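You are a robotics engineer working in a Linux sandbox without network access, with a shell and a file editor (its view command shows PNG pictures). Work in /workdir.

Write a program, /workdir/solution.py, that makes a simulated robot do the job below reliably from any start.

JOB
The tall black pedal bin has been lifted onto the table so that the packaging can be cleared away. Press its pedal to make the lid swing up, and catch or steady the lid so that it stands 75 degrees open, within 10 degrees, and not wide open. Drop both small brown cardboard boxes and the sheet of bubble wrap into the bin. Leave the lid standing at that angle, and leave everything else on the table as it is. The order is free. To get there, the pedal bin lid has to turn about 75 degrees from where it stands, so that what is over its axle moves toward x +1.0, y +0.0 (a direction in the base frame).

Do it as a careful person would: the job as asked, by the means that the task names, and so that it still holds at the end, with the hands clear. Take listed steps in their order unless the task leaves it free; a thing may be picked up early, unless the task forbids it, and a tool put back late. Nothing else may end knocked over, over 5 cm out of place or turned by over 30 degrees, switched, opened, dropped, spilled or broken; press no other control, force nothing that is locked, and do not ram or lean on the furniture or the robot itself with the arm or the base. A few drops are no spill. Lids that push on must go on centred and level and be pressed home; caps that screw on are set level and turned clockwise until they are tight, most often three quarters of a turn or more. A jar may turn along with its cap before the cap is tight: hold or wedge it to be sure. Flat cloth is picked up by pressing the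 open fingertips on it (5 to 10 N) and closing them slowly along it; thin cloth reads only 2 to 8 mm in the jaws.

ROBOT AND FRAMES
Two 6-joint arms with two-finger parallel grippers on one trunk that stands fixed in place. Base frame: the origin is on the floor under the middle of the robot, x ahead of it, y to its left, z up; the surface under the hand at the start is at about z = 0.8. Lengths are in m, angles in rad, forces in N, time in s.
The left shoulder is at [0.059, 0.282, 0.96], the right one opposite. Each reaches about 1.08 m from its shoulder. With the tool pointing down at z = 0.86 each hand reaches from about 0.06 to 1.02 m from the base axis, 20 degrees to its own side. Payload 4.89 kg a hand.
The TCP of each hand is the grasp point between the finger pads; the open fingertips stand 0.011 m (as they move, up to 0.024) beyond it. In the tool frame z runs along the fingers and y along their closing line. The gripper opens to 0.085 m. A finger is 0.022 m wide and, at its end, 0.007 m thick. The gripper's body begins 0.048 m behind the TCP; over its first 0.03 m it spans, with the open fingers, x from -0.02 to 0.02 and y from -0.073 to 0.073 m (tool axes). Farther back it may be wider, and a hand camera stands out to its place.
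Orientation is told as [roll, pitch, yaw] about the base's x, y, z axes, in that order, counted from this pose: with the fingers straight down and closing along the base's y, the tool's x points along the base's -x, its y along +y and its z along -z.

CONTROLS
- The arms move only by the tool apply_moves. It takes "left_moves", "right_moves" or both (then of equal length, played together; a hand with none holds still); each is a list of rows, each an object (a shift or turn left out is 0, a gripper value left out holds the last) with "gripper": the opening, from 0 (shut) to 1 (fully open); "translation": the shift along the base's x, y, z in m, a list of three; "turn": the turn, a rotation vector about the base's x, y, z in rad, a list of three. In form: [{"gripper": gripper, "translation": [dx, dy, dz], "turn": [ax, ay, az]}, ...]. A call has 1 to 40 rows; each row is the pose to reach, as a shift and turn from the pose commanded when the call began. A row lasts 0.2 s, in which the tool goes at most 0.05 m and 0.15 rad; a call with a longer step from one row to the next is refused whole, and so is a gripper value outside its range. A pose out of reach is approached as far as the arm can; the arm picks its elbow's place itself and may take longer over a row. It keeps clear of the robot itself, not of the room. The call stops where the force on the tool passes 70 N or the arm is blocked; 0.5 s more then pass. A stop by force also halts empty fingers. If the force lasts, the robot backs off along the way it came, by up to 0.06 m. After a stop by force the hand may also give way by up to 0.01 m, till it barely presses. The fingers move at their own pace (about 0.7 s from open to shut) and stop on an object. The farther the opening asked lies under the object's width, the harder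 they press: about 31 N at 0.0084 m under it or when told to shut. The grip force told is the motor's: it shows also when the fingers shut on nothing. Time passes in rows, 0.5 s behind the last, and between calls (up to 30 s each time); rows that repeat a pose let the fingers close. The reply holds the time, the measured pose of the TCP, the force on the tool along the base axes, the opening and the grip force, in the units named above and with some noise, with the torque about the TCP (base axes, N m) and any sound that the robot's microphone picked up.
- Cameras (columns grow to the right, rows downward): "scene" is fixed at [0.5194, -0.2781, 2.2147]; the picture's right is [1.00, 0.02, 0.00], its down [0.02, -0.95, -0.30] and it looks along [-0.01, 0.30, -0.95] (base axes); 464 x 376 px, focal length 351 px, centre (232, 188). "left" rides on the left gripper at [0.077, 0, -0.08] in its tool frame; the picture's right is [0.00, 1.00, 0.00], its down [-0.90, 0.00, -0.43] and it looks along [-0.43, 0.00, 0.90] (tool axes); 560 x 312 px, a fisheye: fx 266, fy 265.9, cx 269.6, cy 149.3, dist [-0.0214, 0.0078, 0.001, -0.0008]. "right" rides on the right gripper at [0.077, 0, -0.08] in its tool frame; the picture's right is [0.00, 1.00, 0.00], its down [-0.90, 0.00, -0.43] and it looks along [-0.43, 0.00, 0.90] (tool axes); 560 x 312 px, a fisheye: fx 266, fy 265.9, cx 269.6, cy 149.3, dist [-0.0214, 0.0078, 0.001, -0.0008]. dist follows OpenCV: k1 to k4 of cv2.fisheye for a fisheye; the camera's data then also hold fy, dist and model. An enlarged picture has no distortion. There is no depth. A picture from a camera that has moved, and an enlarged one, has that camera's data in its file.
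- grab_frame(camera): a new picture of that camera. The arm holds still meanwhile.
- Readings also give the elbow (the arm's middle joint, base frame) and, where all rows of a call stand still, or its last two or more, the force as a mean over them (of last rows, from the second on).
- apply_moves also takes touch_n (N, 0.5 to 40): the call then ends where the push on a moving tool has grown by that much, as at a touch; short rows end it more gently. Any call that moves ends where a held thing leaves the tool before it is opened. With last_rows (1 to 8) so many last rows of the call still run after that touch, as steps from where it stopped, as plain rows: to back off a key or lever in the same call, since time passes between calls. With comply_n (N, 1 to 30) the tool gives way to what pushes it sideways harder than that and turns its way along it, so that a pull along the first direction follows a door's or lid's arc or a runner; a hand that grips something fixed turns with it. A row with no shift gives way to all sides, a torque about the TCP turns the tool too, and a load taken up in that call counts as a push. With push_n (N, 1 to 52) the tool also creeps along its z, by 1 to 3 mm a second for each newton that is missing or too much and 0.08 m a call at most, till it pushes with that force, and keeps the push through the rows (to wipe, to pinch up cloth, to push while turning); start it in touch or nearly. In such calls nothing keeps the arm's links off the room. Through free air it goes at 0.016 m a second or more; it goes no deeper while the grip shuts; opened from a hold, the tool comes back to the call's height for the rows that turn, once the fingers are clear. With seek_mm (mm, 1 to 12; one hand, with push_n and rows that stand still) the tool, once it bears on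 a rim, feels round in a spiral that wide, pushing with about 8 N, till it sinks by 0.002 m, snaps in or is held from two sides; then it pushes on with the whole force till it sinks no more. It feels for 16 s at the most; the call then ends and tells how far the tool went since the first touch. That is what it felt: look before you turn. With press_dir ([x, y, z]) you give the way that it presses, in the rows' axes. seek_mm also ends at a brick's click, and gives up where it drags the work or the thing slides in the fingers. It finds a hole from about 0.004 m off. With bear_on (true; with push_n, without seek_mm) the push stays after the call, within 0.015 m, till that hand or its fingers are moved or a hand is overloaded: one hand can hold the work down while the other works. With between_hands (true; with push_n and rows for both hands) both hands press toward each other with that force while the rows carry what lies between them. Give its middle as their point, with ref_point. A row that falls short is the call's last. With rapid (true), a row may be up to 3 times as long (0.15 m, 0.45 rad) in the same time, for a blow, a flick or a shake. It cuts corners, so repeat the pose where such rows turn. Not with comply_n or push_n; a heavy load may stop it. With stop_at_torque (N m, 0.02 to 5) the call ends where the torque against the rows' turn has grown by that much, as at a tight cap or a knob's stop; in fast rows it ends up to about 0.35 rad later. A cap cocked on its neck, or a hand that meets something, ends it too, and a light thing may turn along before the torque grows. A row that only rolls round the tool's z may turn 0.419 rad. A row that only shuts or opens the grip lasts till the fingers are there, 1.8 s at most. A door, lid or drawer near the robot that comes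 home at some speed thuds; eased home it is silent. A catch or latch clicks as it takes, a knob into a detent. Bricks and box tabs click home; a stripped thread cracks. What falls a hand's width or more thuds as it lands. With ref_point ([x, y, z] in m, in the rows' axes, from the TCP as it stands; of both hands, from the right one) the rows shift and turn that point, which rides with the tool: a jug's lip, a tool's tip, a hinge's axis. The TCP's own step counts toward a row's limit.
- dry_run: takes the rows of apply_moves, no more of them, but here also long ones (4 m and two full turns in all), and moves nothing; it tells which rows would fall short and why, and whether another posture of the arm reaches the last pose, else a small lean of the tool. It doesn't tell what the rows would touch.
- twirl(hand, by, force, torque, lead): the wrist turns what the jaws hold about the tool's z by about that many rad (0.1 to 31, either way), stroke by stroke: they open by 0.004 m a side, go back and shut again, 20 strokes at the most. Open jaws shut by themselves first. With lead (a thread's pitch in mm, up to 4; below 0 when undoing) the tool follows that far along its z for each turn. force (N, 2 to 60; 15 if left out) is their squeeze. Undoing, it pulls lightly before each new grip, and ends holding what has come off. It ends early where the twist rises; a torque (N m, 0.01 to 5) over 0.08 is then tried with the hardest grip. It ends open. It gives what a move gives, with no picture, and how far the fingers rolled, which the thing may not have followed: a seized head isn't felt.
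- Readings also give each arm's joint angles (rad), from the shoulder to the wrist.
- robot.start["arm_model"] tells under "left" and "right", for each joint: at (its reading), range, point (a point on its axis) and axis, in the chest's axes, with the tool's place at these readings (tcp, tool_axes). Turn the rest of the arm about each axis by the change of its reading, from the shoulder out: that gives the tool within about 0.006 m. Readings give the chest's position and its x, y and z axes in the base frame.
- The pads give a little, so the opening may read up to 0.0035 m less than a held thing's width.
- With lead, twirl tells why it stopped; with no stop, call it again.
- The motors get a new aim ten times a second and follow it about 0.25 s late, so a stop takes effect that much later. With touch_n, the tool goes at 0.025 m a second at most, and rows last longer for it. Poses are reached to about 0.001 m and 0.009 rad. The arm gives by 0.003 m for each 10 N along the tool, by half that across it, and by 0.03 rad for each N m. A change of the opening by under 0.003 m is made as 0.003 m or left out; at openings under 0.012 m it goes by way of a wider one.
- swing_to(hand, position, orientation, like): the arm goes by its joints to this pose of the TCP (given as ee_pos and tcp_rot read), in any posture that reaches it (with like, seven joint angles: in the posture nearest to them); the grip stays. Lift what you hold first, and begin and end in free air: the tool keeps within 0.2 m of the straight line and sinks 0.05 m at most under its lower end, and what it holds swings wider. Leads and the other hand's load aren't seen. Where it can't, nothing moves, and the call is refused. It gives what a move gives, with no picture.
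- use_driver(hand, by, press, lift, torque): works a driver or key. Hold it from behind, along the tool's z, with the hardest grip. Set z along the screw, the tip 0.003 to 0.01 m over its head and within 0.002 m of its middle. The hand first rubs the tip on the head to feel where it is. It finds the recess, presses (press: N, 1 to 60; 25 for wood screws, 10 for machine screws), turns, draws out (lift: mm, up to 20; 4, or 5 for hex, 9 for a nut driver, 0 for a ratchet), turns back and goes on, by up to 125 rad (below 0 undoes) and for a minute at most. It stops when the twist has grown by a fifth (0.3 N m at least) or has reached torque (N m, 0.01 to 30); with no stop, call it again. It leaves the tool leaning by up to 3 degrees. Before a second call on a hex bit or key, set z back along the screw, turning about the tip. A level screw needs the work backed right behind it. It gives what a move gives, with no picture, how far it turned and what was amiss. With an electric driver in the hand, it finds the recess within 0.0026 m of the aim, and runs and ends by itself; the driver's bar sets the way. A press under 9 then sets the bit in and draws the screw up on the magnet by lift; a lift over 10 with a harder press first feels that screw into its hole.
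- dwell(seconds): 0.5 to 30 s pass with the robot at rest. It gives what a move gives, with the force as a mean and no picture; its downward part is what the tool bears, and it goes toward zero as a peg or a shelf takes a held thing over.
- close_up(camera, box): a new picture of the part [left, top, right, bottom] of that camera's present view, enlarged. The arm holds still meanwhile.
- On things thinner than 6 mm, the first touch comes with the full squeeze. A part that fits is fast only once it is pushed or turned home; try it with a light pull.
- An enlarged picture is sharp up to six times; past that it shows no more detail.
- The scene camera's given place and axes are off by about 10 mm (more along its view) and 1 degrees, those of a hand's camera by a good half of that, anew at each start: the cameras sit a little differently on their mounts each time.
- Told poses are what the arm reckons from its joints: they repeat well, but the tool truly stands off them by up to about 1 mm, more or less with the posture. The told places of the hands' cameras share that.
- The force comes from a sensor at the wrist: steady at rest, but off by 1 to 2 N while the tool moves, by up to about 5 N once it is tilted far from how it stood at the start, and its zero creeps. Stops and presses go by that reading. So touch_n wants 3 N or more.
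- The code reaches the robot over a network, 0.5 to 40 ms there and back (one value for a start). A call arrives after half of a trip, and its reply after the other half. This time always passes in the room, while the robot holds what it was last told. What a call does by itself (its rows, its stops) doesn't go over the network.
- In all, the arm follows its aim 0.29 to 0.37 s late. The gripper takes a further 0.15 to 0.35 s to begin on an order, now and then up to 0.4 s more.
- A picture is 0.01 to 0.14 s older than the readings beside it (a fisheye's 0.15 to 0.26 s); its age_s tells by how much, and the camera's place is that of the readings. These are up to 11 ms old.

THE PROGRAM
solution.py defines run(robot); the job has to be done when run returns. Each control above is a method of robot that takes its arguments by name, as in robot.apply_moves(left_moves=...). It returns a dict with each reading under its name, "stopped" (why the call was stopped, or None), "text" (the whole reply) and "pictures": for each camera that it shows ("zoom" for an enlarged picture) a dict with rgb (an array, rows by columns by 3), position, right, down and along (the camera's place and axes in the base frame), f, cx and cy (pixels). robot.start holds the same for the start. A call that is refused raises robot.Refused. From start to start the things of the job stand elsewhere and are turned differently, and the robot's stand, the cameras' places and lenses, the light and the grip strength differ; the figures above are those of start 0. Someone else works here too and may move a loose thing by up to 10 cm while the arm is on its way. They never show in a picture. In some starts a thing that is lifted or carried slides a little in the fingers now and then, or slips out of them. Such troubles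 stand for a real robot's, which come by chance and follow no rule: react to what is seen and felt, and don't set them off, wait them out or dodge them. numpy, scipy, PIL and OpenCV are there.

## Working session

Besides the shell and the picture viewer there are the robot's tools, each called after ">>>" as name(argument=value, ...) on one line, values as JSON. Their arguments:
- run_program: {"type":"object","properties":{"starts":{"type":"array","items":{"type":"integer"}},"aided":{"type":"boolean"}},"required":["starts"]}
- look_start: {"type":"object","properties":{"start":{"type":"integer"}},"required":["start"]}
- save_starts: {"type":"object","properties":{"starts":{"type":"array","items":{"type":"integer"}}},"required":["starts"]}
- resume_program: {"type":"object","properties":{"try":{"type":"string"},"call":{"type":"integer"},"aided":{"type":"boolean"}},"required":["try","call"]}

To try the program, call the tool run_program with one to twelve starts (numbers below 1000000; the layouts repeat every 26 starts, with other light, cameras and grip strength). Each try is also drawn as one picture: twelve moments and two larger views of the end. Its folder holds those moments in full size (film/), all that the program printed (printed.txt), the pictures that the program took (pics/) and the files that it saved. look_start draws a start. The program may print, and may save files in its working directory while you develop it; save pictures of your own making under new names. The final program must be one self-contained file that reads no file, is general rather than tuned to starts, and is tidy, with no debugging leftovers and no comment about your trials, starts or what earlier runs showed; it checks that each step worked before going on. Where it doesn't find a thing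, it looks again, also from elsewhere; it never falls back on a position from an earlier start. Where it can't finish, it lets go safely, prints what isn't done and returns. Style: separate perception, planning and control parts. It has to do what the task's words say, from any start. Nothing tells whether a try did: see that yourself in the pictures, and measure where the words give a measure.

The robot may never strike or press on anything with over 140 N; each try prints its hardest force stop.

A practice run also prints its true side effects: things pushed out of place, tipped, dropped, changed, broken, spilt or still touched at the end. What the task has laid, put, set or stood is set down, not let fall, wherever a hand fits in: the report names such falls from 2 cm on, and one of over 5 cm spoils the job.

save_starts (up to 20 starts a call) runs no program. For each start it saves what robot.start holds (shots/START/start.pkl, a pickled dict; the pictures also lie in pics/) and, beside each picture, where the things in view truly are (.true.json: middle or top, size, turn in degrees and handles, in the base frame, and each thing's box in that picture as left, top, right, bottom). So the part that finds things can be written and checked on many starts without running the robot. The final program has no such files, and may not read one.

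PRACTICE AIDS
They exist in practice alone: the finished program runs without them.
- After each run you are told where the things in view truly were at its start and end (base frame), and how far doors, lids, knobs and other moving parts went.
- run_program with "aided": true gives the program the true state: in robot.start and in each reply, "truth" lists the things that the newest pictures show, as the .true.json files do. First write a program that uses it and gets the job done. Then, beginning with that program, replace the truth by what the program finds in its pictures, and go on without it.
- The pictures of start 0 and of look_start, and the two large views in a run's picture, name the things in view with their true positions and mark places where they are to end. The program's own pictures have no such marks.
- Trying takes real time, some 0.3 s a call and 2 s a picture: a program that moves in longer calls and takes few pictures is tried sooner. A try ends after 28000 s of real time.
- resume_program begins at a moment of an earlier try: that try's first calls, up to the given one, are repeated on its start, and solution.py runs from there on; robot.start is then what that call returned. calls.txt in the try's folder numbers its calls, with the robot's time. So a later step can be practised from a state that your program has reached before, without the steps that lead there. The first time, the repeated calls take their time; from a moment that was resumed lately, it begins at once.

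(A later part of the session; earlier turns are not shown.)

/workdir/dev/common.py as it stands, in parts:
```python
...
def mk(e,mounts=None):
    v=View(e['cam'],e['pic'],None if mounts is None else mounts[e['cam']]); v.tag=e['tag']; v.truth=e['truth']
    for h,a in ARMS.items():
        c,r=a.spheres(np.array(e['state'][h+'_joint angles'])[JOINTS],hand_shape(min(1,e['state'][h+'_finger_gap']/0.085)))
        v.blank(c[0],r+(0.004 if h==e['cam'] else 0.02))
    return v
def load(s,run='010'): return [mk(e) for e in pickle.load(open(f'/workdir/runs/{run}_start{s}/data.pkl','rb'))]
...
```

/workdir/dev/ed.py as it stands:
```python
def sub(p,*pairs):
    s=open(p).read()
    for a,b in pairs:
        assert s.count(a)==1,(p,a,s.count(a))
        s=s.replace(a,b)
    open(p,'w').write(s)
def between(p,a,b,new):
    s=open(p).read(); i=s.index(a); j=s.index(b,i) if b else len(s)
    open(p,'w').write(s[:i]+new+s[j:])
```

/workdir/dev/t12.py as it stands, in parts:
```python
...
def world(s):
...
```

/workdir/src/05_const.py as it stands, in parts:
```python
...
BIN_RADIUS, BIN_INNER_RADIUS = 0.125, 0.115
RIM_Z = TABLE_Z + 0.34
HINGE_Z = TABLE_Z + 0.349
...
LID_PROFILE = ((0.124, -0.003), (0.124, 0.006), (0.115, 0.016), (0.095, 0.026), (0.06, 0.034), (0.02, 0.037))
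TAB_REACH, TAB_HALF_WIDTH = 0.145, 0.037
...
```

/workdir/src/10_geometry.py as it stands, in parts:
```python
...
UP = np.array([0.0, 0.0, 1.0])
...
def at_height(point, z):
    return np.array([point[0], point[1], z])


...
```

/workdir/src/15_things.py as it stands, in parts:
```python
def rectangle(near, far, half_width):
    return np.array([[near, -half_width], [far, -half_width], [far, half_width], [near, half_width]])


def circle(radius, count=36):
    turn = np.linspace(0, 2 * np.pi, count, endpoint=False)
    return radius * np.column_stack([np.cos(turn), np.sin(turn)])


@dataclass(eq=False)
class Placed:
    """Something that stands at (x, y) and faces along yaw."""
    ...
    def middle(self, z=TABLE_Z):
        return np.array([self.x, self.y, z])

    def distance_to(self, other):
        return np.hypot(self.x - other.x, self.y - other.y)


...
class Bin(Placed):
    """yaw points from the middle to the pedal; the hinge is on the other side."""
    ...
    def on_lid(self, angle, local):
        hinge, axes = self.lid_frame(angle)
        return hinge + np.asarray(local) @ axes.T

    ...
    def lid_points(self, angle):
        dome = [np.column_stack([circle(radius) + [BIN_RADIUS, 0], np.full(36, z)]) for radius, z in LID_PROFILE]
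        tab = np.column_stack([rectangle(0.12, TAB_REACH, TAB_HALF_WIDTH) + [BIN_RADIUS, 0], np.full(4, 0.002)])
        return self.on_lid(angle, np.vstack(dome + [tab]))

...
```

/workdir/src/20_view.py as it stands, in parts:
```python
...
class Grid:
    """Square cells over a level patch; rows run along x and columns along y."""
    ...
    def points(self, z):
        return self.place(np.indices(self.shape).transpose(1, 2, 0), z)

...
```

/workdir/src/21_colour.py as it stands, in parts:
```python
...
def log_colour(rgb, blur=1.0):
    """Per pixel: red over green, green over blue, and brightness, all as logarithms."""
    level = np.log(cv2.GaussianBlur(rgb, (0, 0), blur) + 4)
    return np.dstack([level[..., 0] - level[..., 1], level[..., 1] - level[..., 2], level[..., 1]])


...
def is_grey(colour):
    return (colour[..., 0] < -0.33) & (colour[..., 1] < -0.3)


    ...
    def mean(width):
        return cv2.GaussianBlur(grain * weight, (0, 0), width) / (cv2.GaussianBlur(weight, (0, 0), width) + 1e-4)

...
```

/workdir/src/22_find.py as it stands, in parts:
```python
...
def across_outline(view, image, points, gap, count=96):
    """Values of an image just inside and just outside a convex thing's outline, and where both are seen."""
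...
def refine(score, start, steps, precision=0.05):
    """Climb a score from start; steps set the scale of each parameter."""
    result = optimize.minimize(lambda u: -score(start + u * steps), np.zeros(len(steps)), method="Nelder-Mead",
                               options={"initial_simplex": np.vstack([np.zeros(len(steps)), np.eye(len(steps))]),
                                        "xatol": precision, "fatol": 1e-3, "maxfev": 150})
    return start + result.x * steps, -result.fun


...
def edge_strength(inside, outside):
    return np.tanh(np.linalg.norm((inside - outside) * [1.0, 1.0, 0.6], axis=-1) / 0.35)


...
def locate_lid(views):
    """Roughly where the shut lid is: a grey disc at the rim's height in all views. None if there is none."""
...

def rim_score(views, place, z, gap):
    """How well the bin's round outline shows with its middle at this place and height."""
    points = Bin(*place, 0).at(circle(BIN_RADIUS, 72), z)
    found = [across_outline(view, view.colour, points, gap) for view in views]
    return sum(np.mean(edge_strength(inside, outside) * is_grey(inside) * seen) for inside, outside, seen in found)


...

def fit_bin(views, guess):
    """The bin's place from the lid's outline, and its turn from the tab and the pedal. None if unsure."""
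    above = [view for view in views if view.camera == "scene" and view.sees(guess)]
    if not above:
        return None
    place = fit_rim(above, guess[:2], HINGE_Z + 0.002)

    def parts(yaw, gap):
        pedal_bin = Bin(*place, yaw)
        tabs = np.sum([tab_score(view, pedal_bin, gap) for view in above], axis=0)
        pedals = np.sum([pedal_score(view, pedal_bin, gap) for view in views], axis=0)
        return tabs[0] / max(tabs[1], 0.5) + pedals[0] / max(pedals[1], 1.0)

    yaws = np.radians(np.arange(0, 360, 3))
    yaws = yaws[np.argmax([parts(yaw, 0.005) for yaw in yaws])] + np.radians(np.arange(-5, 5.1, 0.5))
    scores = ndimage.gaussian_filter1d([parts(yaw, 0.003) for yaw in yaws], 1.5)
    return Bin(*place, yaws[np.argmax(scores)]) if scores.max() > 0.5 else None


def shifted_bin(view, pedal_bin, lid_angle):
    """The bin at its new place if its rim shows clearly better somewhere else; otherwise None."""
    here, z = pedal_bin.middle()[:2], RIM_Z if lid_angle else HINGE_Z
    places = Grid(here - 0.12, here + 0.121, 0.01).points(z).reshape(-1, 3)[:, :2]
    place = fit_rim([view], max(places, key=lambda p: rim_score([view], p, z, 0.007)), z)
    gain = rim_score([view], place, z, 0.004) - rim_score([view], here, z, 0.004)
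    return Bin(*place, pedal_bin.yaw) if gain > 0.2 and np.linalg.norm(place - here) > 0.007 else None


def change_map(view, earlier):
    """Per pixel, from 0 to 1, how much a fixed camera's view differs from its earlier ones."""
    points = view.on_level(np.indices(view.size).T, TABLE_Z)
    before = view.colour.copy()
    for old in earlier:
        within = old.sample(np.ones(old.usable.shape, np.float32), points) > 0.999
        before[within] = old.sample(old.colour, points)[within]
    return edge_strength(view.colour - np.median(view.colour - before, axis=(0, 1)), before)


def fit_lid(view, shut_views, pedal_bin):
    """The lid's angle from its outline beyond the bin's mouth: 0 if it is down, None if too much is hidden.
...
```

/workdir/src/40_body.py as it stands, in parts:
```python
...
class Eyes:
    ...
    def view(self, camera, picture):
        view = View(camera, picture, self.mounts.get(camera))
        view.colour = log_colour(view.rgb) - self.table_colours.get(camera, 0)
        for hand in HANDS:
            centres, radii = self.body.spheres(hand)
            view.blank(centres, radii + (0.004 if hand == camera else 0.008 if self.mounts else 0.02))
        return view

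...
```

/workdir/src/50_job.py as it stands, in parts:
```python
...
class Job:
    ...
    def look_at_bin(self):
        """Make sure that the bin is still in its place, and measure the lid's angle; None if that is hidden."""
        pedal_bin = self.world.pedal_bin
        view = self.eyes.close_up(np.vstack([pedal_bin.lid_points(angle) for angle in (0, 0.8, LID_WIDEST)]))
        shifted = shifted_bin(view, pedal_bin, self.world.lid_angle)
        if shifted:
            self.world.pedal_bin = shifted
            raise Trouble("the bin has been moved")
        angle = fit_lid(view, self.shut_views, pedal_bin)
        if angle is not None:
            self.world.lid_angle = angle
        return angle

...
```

View /workdir/dev/v.png

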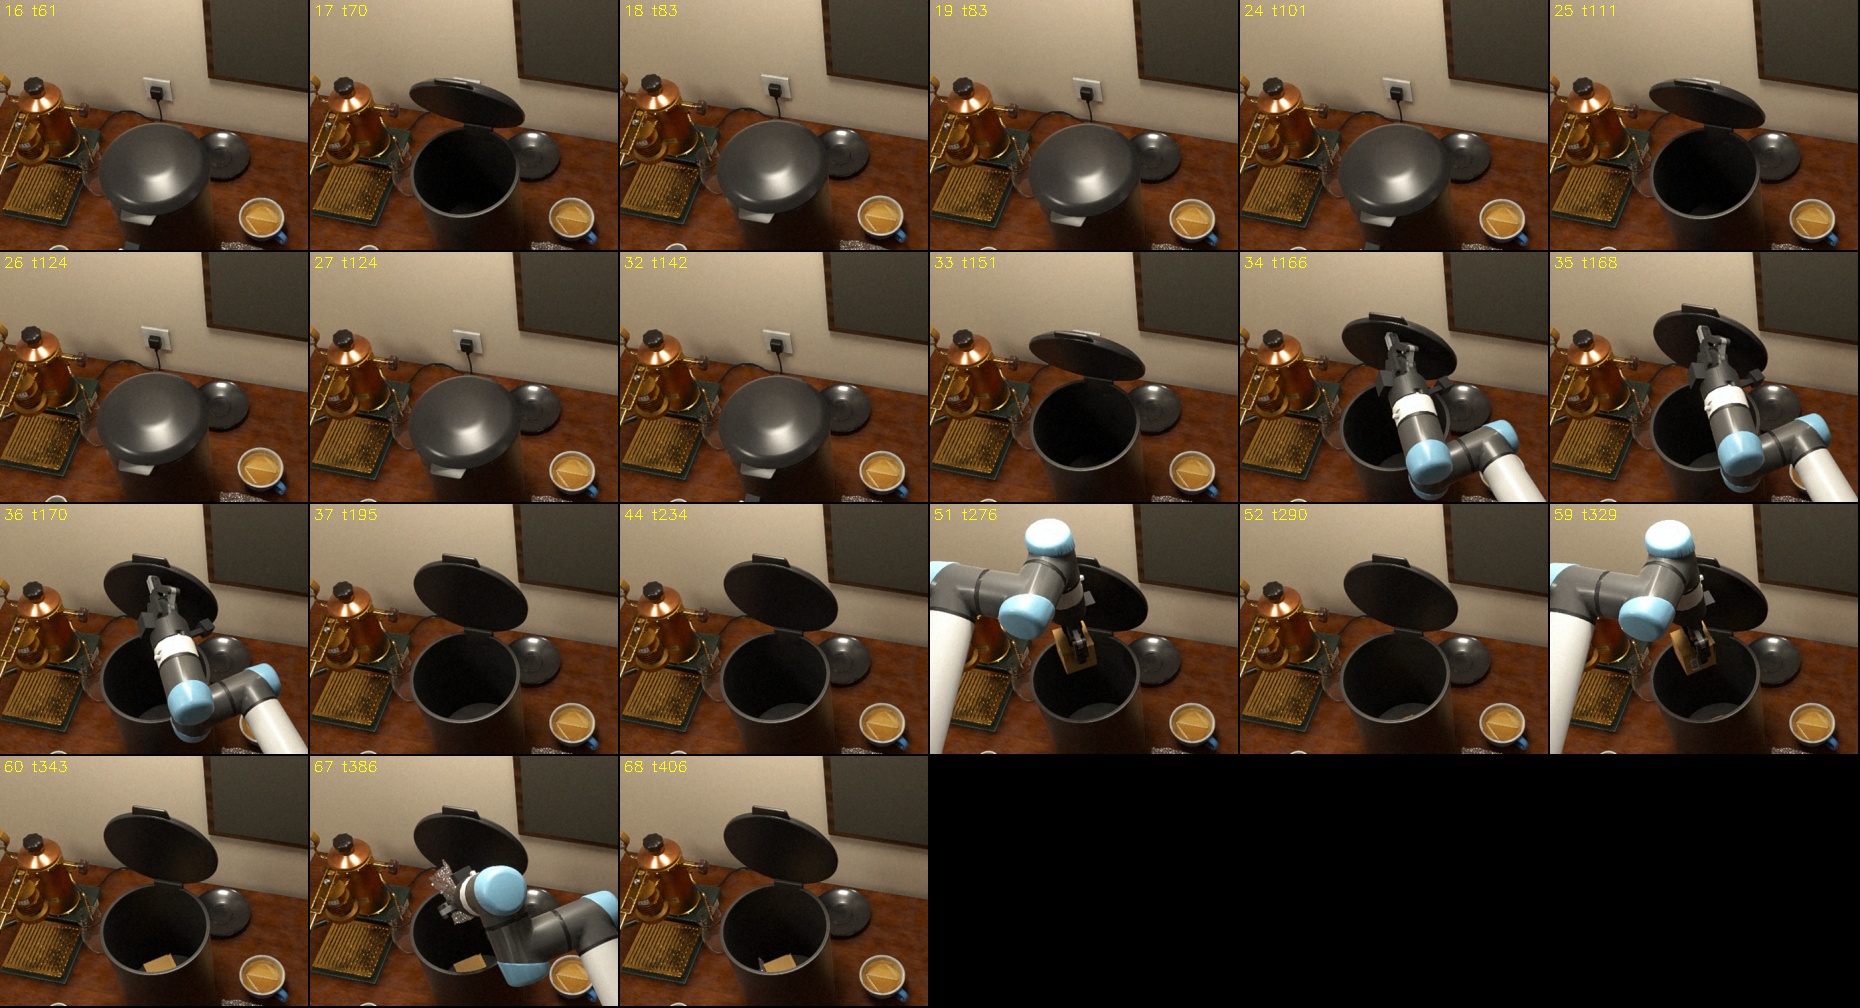

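```bash
cd /workdir && python3 - <<'E'
exec(open('/workdir/dev/ed.py').read())
p='src/22_find.py'
between(p,'def rim_score(','def fit_bin(','''def rim_score(views, place, shape, gap):
    """How well the outline of a round shape (the open rim or the shut lid) shows with its middle at this place."""
    found = [across_outline(view, view.colour, shape + at_height(place, 0), gap) for view in views]
    return sum(np.mean(edge_strength(inside, outside) * is_grey(inside) * seen) for inside, outside, seen in found)


def fit_rim(views, place, shape):
    for gap in (0.012, 0.005, 0.002):
        place, _ = refine(lambda p: rim_score(views, p, shape, gap), place, np.full(2, gap))
    return place


''')
between(p,'def shifted_bin(','def change_map(','''def shifted_bin(view, pedal_bin):
    """The bin at its new place if its rim or lid shows clearly better somewhere else; otherwise None."""
    here, shapes = pedal_bin.middle()[:2], (OPEN_RIM, SHUT_LID)
    places = Grid(here - 0.12, here + 0.121, 0.01).points(0).reshape(-1, 3)[:, :2]
    rough = max(places, key=lambda place: rim_score([view], place, OPEN_RIM, 0.007))
    fits = [(fit_rim([view], rough, shape), shape) for shape in shapes]
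    score, place = max((rim_score([view], place, shape, 0.003), tuple(place)) for place, shape in fits)
    gain = score - max(rim_score([view], here, shape, 0.006) for shape in shapes)
    return Bin(*place, pedal_bin.yaw) if gain > 0.1 and np.linalg.norm(place - here) > 0.02 else None


''')
sub(p,('fit_rim(above, guess[:2], HINGE_Z + 0.002)','fit_rim(above, guess[:2], SHUT_LID)'))
sub('src/50_job.py',('shifted_bin(view, pedal_bin, self.world.lid_angle)','shifted_bin(view, pedal_bin)'))
sub('src/15_things.py',('''@dataclass(eq=False)
class Placed:''','''def rings(profile):
    """Points on level circles about the z axis, for (radius, height) pairs."""
    return np.array([(x, y, z) for radius, z in profile for x, y in circle(radius, 48)])


DOME = rings(LID_PROFILE)
SHUT_LID, OPEN_RIM = DOME + HINGE_Z * UP, rings([(BIN_RADIUS, RIM_Z - 0.002)])


@dataclass(eq=False)
class Placed:'''),
('''        dome = [np.column_stack([circle(radius) + [BIN_RADIUS, 0], np.full(36, z)]) for radius, z in LID_PROFILE]
        tab = np.column_stack([rectangle(0.12, TAB_REACH, TAB_HALF_WIDTH) + [BIN_RADIUS, 0], np.full(4, 0.002)])
        return self.on_lid(angle, np.vstack(dome + [tab]))''','''        tab = np.column_stack([rectangle(0.12, TAB_REACH, TAB_HALF_WIDTH), np.full(4, 0.002)])
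        return self.on_lid(angle, np.vstack([DOME, tab]) + [BIN_RADIUS, 0, 0])'''))
E
cat > dev/t25.py <<'E'
exec(open('/workdir/dev/common.py').read())
TRUE={17:(.773,.184),12:(.73,.17),25:(.68,.27),8:(.78,.22),101:(.634,.326),106:(.72,.231)}
rng=np.random.default_rng(0)
for r in [r for p in sys.argv[1:] for r in sorted(glob.glob('/workdir/runs/'+p))]:
    D=pickle.load(open(f'{r}/data.pkl','rb'))[:70]; St=pickle.load(open(f'{r}/state.pkl','rb'))
    def V(e):
        v=mk(e,St['mounts']); v.colour=log_colour(v.rgb)-St['colours'][e['cam']].astype(np.float32); return v
    sv=[V(e) for e in D if e['tag'].startswith('survey')]
    b=fit_bin(sv,locate_lid(sv[:-1])); t=D[-1]['truth'].get('pedal bin',{}).get('centre') or TRUE[int(r.split('start')[1])]
    old=[e['bin'] for e in D if e['tag'].startswith('open_lid')][0]
    out=[];ang=[]
    for e in [e for e in D if 'look_at_bin' in e['tag'] or 'look_at_lid' in e['tag']][:9]:
        v=V(e); m=shifted_bin(v,b)
        d=rng.normal(size=2); d*=rng.uniform(0.03,0.1)/np.linalg.norm(d)
        m2=shifted_bin(v,Bin(b.x+d[0],b.y+d[1],b.yaw))
        out.append('%s%s'%('FALSE' if m else '',m2 and '%.0f'%(1000*m2.distance_to(b))))
        a=fit_lid(v,sv[-5:-1],b); tr=e['truth'].get('pedal bin lid',{}).get('now',0)
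        ang.append('None' if a is None else '%.1f'%(np.degrees(a)-tr))
    print(r[-12:],'err mm',((np.array([b.x,b.y])-t[:2])*1000).round(1),'old',((np.array(old[:2])-t[:2])*1000).round(1),' '.join(out),'|',' '.join(ang))
E
python3 dev/t25.py '01[349]_*' '020_*'
```

```text
s/013_start0 err mm [2.3 3.7] old [2.8 3.7] 0 0 3 2 1 2 1 6 1 | 0.8 0.8 0.8 0.7 0.7 0.7 0.7 0.7 0.7
/014_start17 err mm [-0.7  0.4] old [-0.1  0.8] 9 1 1 4 4 1 1 1 1 | 1.0 0.6 0.3 0.5 0.5 0.3 0.3 0.2 0.2
/014_start21 err mm [-0.   1.4] old [0.1 1.8] 3 9 3 1 1 1 10 1 15 | 1.7 1.1 0.2 0.2 0.0 -0.1 -0.1 -0.1 -0.1
/014_start23 err mm [0.1 1.4] old [0.5 1.6] 1 1 1 1 1 0 1 4 1 | 0.6 0.4 0.4 0.6 0.4 0.4 0.4 0.4 0.4
s/014_start3 err mm [1.6 0.5] old [1.7 0.9] 1 1 1 1 1 5 1 1 5 | 1.2 0.8 0.6 0.5 0.5 0.5 0.5 0.5 0.5
s/014_start4 err mm [1.7 4.5] old [1.6 4.6] 1 1 0 0 0 0 0 0 6 | 0.4 0.5 0.6 1.0 0.4 0.6 0.4 0.6 0.6
s/014_start9 err mm [-1.4 -1.1] old [-1.9 -0.7] 2 1 2 2 2 2 2 2 2 | 0.3 0.6 0.6 0.6 0.5 0.5 0.5 0.5 0.6
/019_start11 err mm [1.2 0.7] old [1.6 0.8] 0 1 1 1 4 2 2 2 4 | 0.0 1.5 1.0 0.7 0.8 0.7 0.7 0.7 0.7
/019_start12 err mm [0.3 1.8] old [0.5 2.1] 1 1 4 5 2 1 1 1 1 | 0.0 1.6 1.2 0.9 0.8 0.8 0.8 0.8 0.8
/019_start13 err mm [ 0.6 -0.1] old [0.8 0.4] 0 1 117 None None 1 1 1 1 | 0.0 0.8 0.7 0.5 0.5 0.5 0.5 0.5 0.5
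/019_start17 err mm [-0.6  0.4] old [0.1 0.7] 0 10 1 4 9 13 1 4 1 | 0.0 1.1 0.6 0.4 0.5 0.4 0.3 0.3 0.3
/019_start24 err mm [0.9 1.3] old [0.8 1.9] 0 1 1 1 2 1 1 1 1 | 0.0 0.5 1.2 1.0 0.9 0.9 0.9 0.8 0.9
s/019_start7 err mm [-0.  0.] old [0.5 0.5] 0 1 1 3 2 2 1 2 1 | 0.0 1.4 1.0 1.2 1.2 1.3 1.3 1.3 1.3
020_start101 err mm [0.1 2.4] old [0.3 2.4] 0 1 5 5 5 1 16 1 167 | 0.0 65.8 None None None 81.7 81.7 81.7 81.7
020_start106 err mm [2.5 3.3] old [2.6 3.4] 0 0 2 7 7 0 1 0 1 | 0.0 67.3 75.9 80.0 81.0 81.0 81.1 81.0 81.1
/020_start12 err mm [0.4 1.9] old [0.7 2.2] 1 1 7 94 3 1 1 1 1 | 0.0 69.8 76.6 80.5 81.0 81.0 81.0 81.0 81.0
/020_start17 err mm [-0.7  0.6] old [-0.1  0.8] 0 10 1 4 9 9 1 1 2 | 0.0 62.3 68.8 75.7 79.9 80.9 80.7 80.7 80.8
/020_start25 err mm [3.6 2.7] old [3.7 2.8] 0 5 0 0 0 0 0 0 0 | 0.0 67.9 0.0 0.0 0.0 67.9 0.0 0.0 0.0
s/020_start8 err mm [-2.6  0. ] old [-0.6 -0.6] 0 1 1 2 2 1 5 3 None | 0.0 70.1 77.0 80.5 81.7 81.8 81.8 81.8 81.8
```

```bash
cd /workdir && ./build.sh dev && wc -l src/*.py solution.py && cat build.sh
```

```text
    15 src/00_head.py
    36 src/05_const.py
    33 src/10_geometry.py
    97 src/15_things.py
   101 src/20_view.py
   111 src/21_colour.py
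   256 src/22_find.py
    56 src/24_clutter.py
   117 src/30_kin.py
   131 src/32_space.py
   219 src/34_plan.py
   140 src/40_body.py
   327 src/50_job.py
  1731 solution.py
  3370 total
#!/bin/bash
# usage: build.sh [dev [cheats]]
python3 - "$@" <<'PY'
import glob,sys
s='\n\n\n'.join(open(f).read().strip('\n') for f in sorted(glob.glob('/workdir/src/*.py')))+'\n'
if len(sys.argv)>1: s+='\nCHEAT=%r\n'%sys.argv[2:]+open('/workdir/dev/rec.py').read()
open('/workdir/solution.py','w').write(s)
PY
python3 -c "exec(open('/workdir/solution.py').read())"
```

```bash
cd /workdir && cat src/50_job.py
```

```text
# ======================================================================
# The job
# ======================================================================

# Places of the right hand with their yaw; the left hand's are their mirror images.
LOOKOUTS = [((0.58, -0.24, 1.26), 1.3), ((0.42, -0.22, 1.25), -0.7), ((0.30, -0.20, 1.10), 0.3)]
PARK = ((0.30, -0.42, 1.2), 0.5)
MOST_STEPS = 30
MOST_EXTRA_PUSH = 0.045           # rad that the fingers may go past where the lid's model puts its goal


class Job:
    """Looks, does the step that is due, and looks again, until nothing is left to do."""

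    def __init__(self, robot):
        self.body, self.world = Body(robot), World()
        self.eyes, self.planner = Eyes(self.body), Planner(self.body, self.world)
        self.table = np.array([TABLE_LOW, TABLE_HIGH])
        self.hand_views, self.shut_views = [], []
        self.due = {Box: BOX_COUNT, Wrap: 1}
        self.load = None                        # the thing in a hand, and the stroke that took it
        self.searches = 0

    # ---- getting about

    def travel(self, stroke, load=()):
        """To the stroke's first point."""
        if stroke is None:
            raise Trouble("no free pose was found")
        postures = self.planner.route(stroke.hand, stroke.postures[0], load)
        if postures is None:
            self.planner.setbacks[stroke.hand] += 1
            raise Trouble(f"no free way was found for the {stroke.hand} hand")
        self.body.along(stroke.hand, postures, 0.7 if load else 1.0)

    @contextlib.contextmanager
    def working(self, stroke, load=()):
        """Go to a stroke, and back to its first point whatever happens there."""
        self.travel(stroke, load)
        try:
            yield
        finally:
            self.body.straight(stroke.hand, stroke.points[0], stroke.axes)

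    def park(self):
        """Bring both hands, empty and open, out of the way; the one that is farther out goes first."""
        for hand in sorted(HANDS, key=lambda hand: -self.body.pose(hand)[0][0]):
            position, axes = self.body.pose(hand)
            if position[2] < CRUISE_Z + 0.04:
                self.body.straight(hand, position - 0.1 * axes[:, 2])
            stroke = self.planner.station(hand, *PARK)
            if stroke is None or np.linalg.norm(position - stroke.points[0]) > 0.01:
                self.travel(stroke)
            if self.body.opening(hand) < 0.95:
                self.body.grip(hand, 1.0)

    # ---- looking

    def views_from(self, hand, strokes):
        """The hand's pictures from those of the strokes that it can get to, and from its parking place."""
        views = []
        for stroke in [*strokes, self.planner.station(hand, *PARK)]:
            with contextlib.suppress(Trouble):
                self.travel(stroke)
                views.append(self.eyes.grab(hand))
        return views

    def lookout_views(self):
        return [view for hand in HANDS
                for view in self.views_from(hand, [self.planner.station(hand, *place) for place in LOOKOUTS])]

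    def closer_views(self):
        """Pictures of the table's parts and of what lies behind the bin, each by the hand with the better view."""
        targets = [np.array([self.table[0, 0] + x, y, TABLE_Z]) for x in (0.15, 0.65) for y in (-0.45, 0.0, 0.35)]
        if self.world.pedal_bin:
            targets += list(self.world.pedal_bin.at(circle(BIN_RADIUS + 0.09, 5), TABLE_Z))
        strokes = [cheapest([self.planner.viewpoint(hand, target) for hand in HANDS]) for target in targets]
        return [view for hand in HANDS
                for view in self.views_from(hand, [stroke for stroke in strokes if stroke and stroke.hand == hand])]

    def survey(self):
        """Look round, take out the cameras' errors, and find the bin and the things."""
        first = list(self.eyes.first_views.values())
        lid = locate_lid(first)
        self.world.pedal_bin = None if lid is None else Bin(*lid[:2], np.pi)
        views = [view for view in first if view.camera != "scene"] + self.lookout_views()
        self.shut_views = self.eyes.overview()
        views += self.shut_views
        self.eyes.learn_colours(views)
        self.eyes.learn_mounts(views)
        self.table = table_extent(views)
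        if not self.find_bin(views) and not self.find_bin(views + self.closer_views()):
            raise Trouble("the bin and its pedal were not seen")
        self.find_things(views)
        self.world.first_clutter = self.world.clutter

    def find_bin(self, views):
        """Place the bin in the world; False if it or its pedal isn't seen."""
        lid = locate_lid(views)
        if lid is None:
            return False
        reach = Placed(*lid[:2], 0).at(circle(PEDAL_FAR), TABLE_Z)
        close_up = self.eyes.close_up(np.vstack([reach, reach + (HINGE_Z - TABLE_Z) * UP]))
        pedal_bin = fit_bin(views + [close_up], lid)
        self.world.pedal_bin = pedal_bin or Bin(*lid[:2], np.pi)
        return pedal_bin is not None

    def find_things(self, views):
        """Bring the world up to date. What isn't seen now is kept until a look from close by shows it gone."""
        world = self.world
        for view in views:
            world.hide_bin(view)
        found = find_boxes(views, *self.table, world.first_clutter)[:BOX_COUNT]
        unseen = [box for box in world.boxes if all(box.distance_to(other) > 0.05 for other in found)]
        self.due[Box] = max(self.due[Box], len(found))
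        world.boxes = (found + unseen)[:self.due[Box]]
        world.wrap = find_wrap(views, *self.table) or world.wrap
        if world.wrap:
            self.due[Wrap] = 1
        for view in views:
            mark_bare(view, world.pedal_bin, world.boxes, world.wrap)
        self.hand_views += [view for view in views if view.camera != "scene"]
        overview = [view for view in views if view.camera == "scene"]
        world.clutter = Clutter(overview, self.hand_views, self.table[0, 0], [world.pedal_bin, *world.boxes])

    def search(self):
        """Look for missing things with the hands' cameras, the second time from closer by."""
        self.searches += 1
        views = self.lookout_views() if self.searches == 1 else self.closer_views()
        self.find_things(views + self.eyes.overview())

    def look_at_bin(self):
        """Make sure that the bin is still in its place, and measure the lid's angle; None if that is hidden."""
        pedal_bin = self.world.pedal_bin
        view = self.eyes.close_up(np.vstack([pedal_bin.lid_points(angle) for angle in (0, 0.8, LID_WIDEST)]))
        shifted = shifted_bin(view, pedal_bin)
        if shifted:
            self.world.pedal_bin = shifted
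            raise Trouble("the bin has been moved")
        angle = fit_lid(view, self.shut_views, pedal_bin)
        if angle is not None:
            self.world.lid_angle = angle
        return angle

    def look_at(self, hand, thing):
        """The thing as the hand's camera shows it now, or None."""
        view = self.eyes.grab(hand)
        self.world.hide_bin(view)
        low, high = thing.middle()[:2] - 0.22, thing.middle()[:2] + 0.22
        if isinstance(thing, Wrap):
            return find_wrap([view], low, high)
        others = [box for box in self.world.boxes if box is not thing]
        near = [box for box in find_boxes([view], low, high, self.world.first_clutter)
                if box.distance_to(thing) < min([0.14] + [box.distance_to(other) + 0.03 for other in others])]
        return min(near, key=thing.distance_to, default=None)

    # ---- the lid

    def open_lid(self):
        """Hold the pedal down with one hand while the other steadies the lid where it will stay."""
        press, steady = self.planner.press_and_steady()
        for hand in HANDS:
            self.body.grip(hand, 0.0)
        with self.working(press):
            self.look_at_bin()
            self.body.straight(press.hand, press.points[1], press.axes, touch_n=6)
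            for extra in (0.005, 0.009):
                self.body.straight(press.hand, press.points[2] - extra * UP, press.axes, step=0.003, touch_n=30)
                angle = self.look_at_bin()
                if angle is None or angle > LID_BY_PEDAL - 0.1:
                    break
            else:
                raise Trouble("the pedal didn't lift the lid")
            self.world.lid_angle = angle or LID_BY_PEDAL
            with self.working(steady):
                self.push_lid(steady)
                self.body.straight(press.hand, press.points[1], press.axes, step=0.005)

    def adjust_lid(self):
        """Bring a standing lid back to its angle."""
        stroke = cheapest([self.planner.steady(hand, self.world.lid_angle, LID_GOAL) for hand in HANDS])
        if stroke is None:
            raise Trouble("the lid is out of reach")
        self.body.grip(stroke.hand, 0.0)
        with self.working(stroke):
            self.push_lid(stroke)

    def push_lid(self, stroke):
        """Push by what the camera shows to be missing, so that the lid never goes past its goal."""
        push = np.sign(LID_GOAL - self.world.lid_angle)
        missing, pushed = 0.0, -0.1
        for _ in range(6):
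            pushed = min(pushed + min(missing * 0.9, 0.07), MOST_EXTRA_PUSH)
            point = self.world.pedal_bin.swung(stroke.points[-1], push * pushed)
            if self.body.straight(stroke.hand, point, stroke.axes, step=0.003, touch_n=10):
                raise Trouble("the lid doesn't give")
            if self.look_at_bin() is None:
                self.world.lid_angle = LID_GOAL + push * pushed
            missing = push * (LID_GOAL - self.world.lid_angle)
            if missing < 0.01:
                return
            if pushed >= MOST_EXTRA_PUSH:
                break
        raise Trouble("the lid doesn't follow the fingers")

    # ---- the packaging

    def take(self, thing):
        """Go to a thing, look at it from above and again from close by, and pick it up."""
        stroke = self.planner.pick(thing)
        self.travel(stroke)
        hand = stroke.hand
        for attempt in range(3):
            seen = self.look_at(hand, thing)
            self.world.replace(thing, seen)
            if seen is None:
                raise Trouble(f"the {thing.name} is not where it was")
            confirmed = attempt > 0 and thing.lies_at(seen)
            thing, stroke = seen, self.planner.grasp(hand, seen)
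            with self.working(stroke):
                self.body.straight(hand, stroke.points[1], stroke.axes, touch_n=8)
                if confirmed or thing.lies_at(self.look_at(hand, thing)):
                    self.close_on(thing, stroke)
                    return
        raise Trouble(f"the {thing.name} doesn't stay in place")

    def close_on(self, thing, stroke):
        hand = stroke.hand
        self.planner.failed_grasps.append(stroke)               # until it is known to hold
        if self.body.straight(hand, stroke.points[2], stroke.axes, step=0.005, touch_n=6):
            raise Trouble(f"the fingers met something on their way to the {thing.name}")
        if isinstance(thing, Box):
            self.body.squeeze(hand)
        elif self.body.straight(hand, stroke.points[2] - 0.025 * UP, stroke.axes, step=0.003, touch_n=5):
            self.body.pinch(hand)
        if not self.body.holds(hand, thing):
            self.body.grip(hand, 1.0)
            raise Trouble(f"the fingers missed the {thing.name}")
        self.planner.failed_grasps.pop()
        self.load = thing, stroke
        self.world.replace(thing, None)
        self.body.straight(hand, stroke.points[1], stroke.axes, step=0.01)

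    def check_hold(self):
        thing, grasp = self.load
        if not self.body.holds(grasp.hand, thing):
            self.load, self.searches = None, 0
            raise Trouble(f"the {thing.name} slipped out of the fingers")

    def drop(self):
        """Carry what is held to the bin and let it go inside the rim."""
        self.check_hold()
        thing, grasp = self.load
        stroke = self.planner.drop(grasp.hand, thing)
        with self.working(stroke, thing.IN_HAND):
            self.check_hold()
            self.look_at_bin()
            if self.world.lid_angle < LID_STANDS:
                raise Trouble("the lid has come down")
            touched = self.body.straight(stroke.hand, stroke.points[-1], stroke.axes, step=0.005, touch_n=8)
            if touched and self.body.holds(stroke.hand, thing):
                raise Trouble(f"the {thing.name} met something on its way into the bin")
            self.body.grip(stroke.hand, 1.0, rows=8)
            self.load = None
            self.due[type(thing)] -= 1

    def put_back(self):
        """Set what is held down where it was taken."""
        self.check_hold()
        thing, grasp = self.load
        with self.working(grasp, thing.IN_HAND):
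            self.body.straight(grasp.hand, grasp.points[-1], grasp.axes, step=0.005, touch_n=4)
            self.body.grip(grasp.hand, 1.0)
            self.load = None

    # ---- the whole

    def step(self):
        """Do what is due next. False if nothing is."""
        world = self.world
        if self.load:
            (self.drop if world.lid_angle > LID_STANDS else self.put_back)()
            return True
        if world.clutter is None:
            self.survey()
        else:
            self.park()
            self.look_at_bin()
            self.find_things(self.eyes.overview())
        things = [*world.boxes, *filter(None, [world.wrap])]
        if world.lid_angle < LID_STANDS:
            self.open_lid()
        elif world.lid_angle < LID_GOAL - LID_LEEWAY:
            self.adjust_lid()
        elif things:
            self.take(things[0])
        elif any(self.due.values()) and self.searches < 2:
            self.search()
        elif world.lid_angle > LID_GOAL + LID_LEEWAY:
            self.adjust_lid()
        else:
            return False
        return True

    def finish(self):
        """Leave the hands empty and clear, and tell what isn't done."""
        for tidy in ([self.put_back] if self.load else []) + [self.park]:
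            try:
                tidy()
            except Trouble as trouble:
                print(f"Not done: clearing the hands, as {trouble}.")
        for kind, count in self.due.items():
            if count:
                print(f"Not done: {count} {kind.name} not seen into the bin.")
        angle = np.degrees(self.world.lid_angle)
        print(f"The lid stands at {angle:.1f} degrees." if 65 < angle < 85 else f"Not done: the lid is at {angle:.0f} degrees.")


def run(robot):
    job = Job(robot)
    for _ in range(MOST_STEPS):
        try:
            if not job.step():
                break
        except Trouble as trouble:
            print(f"Looking again, as {trouble}.")
    job.finish()
```

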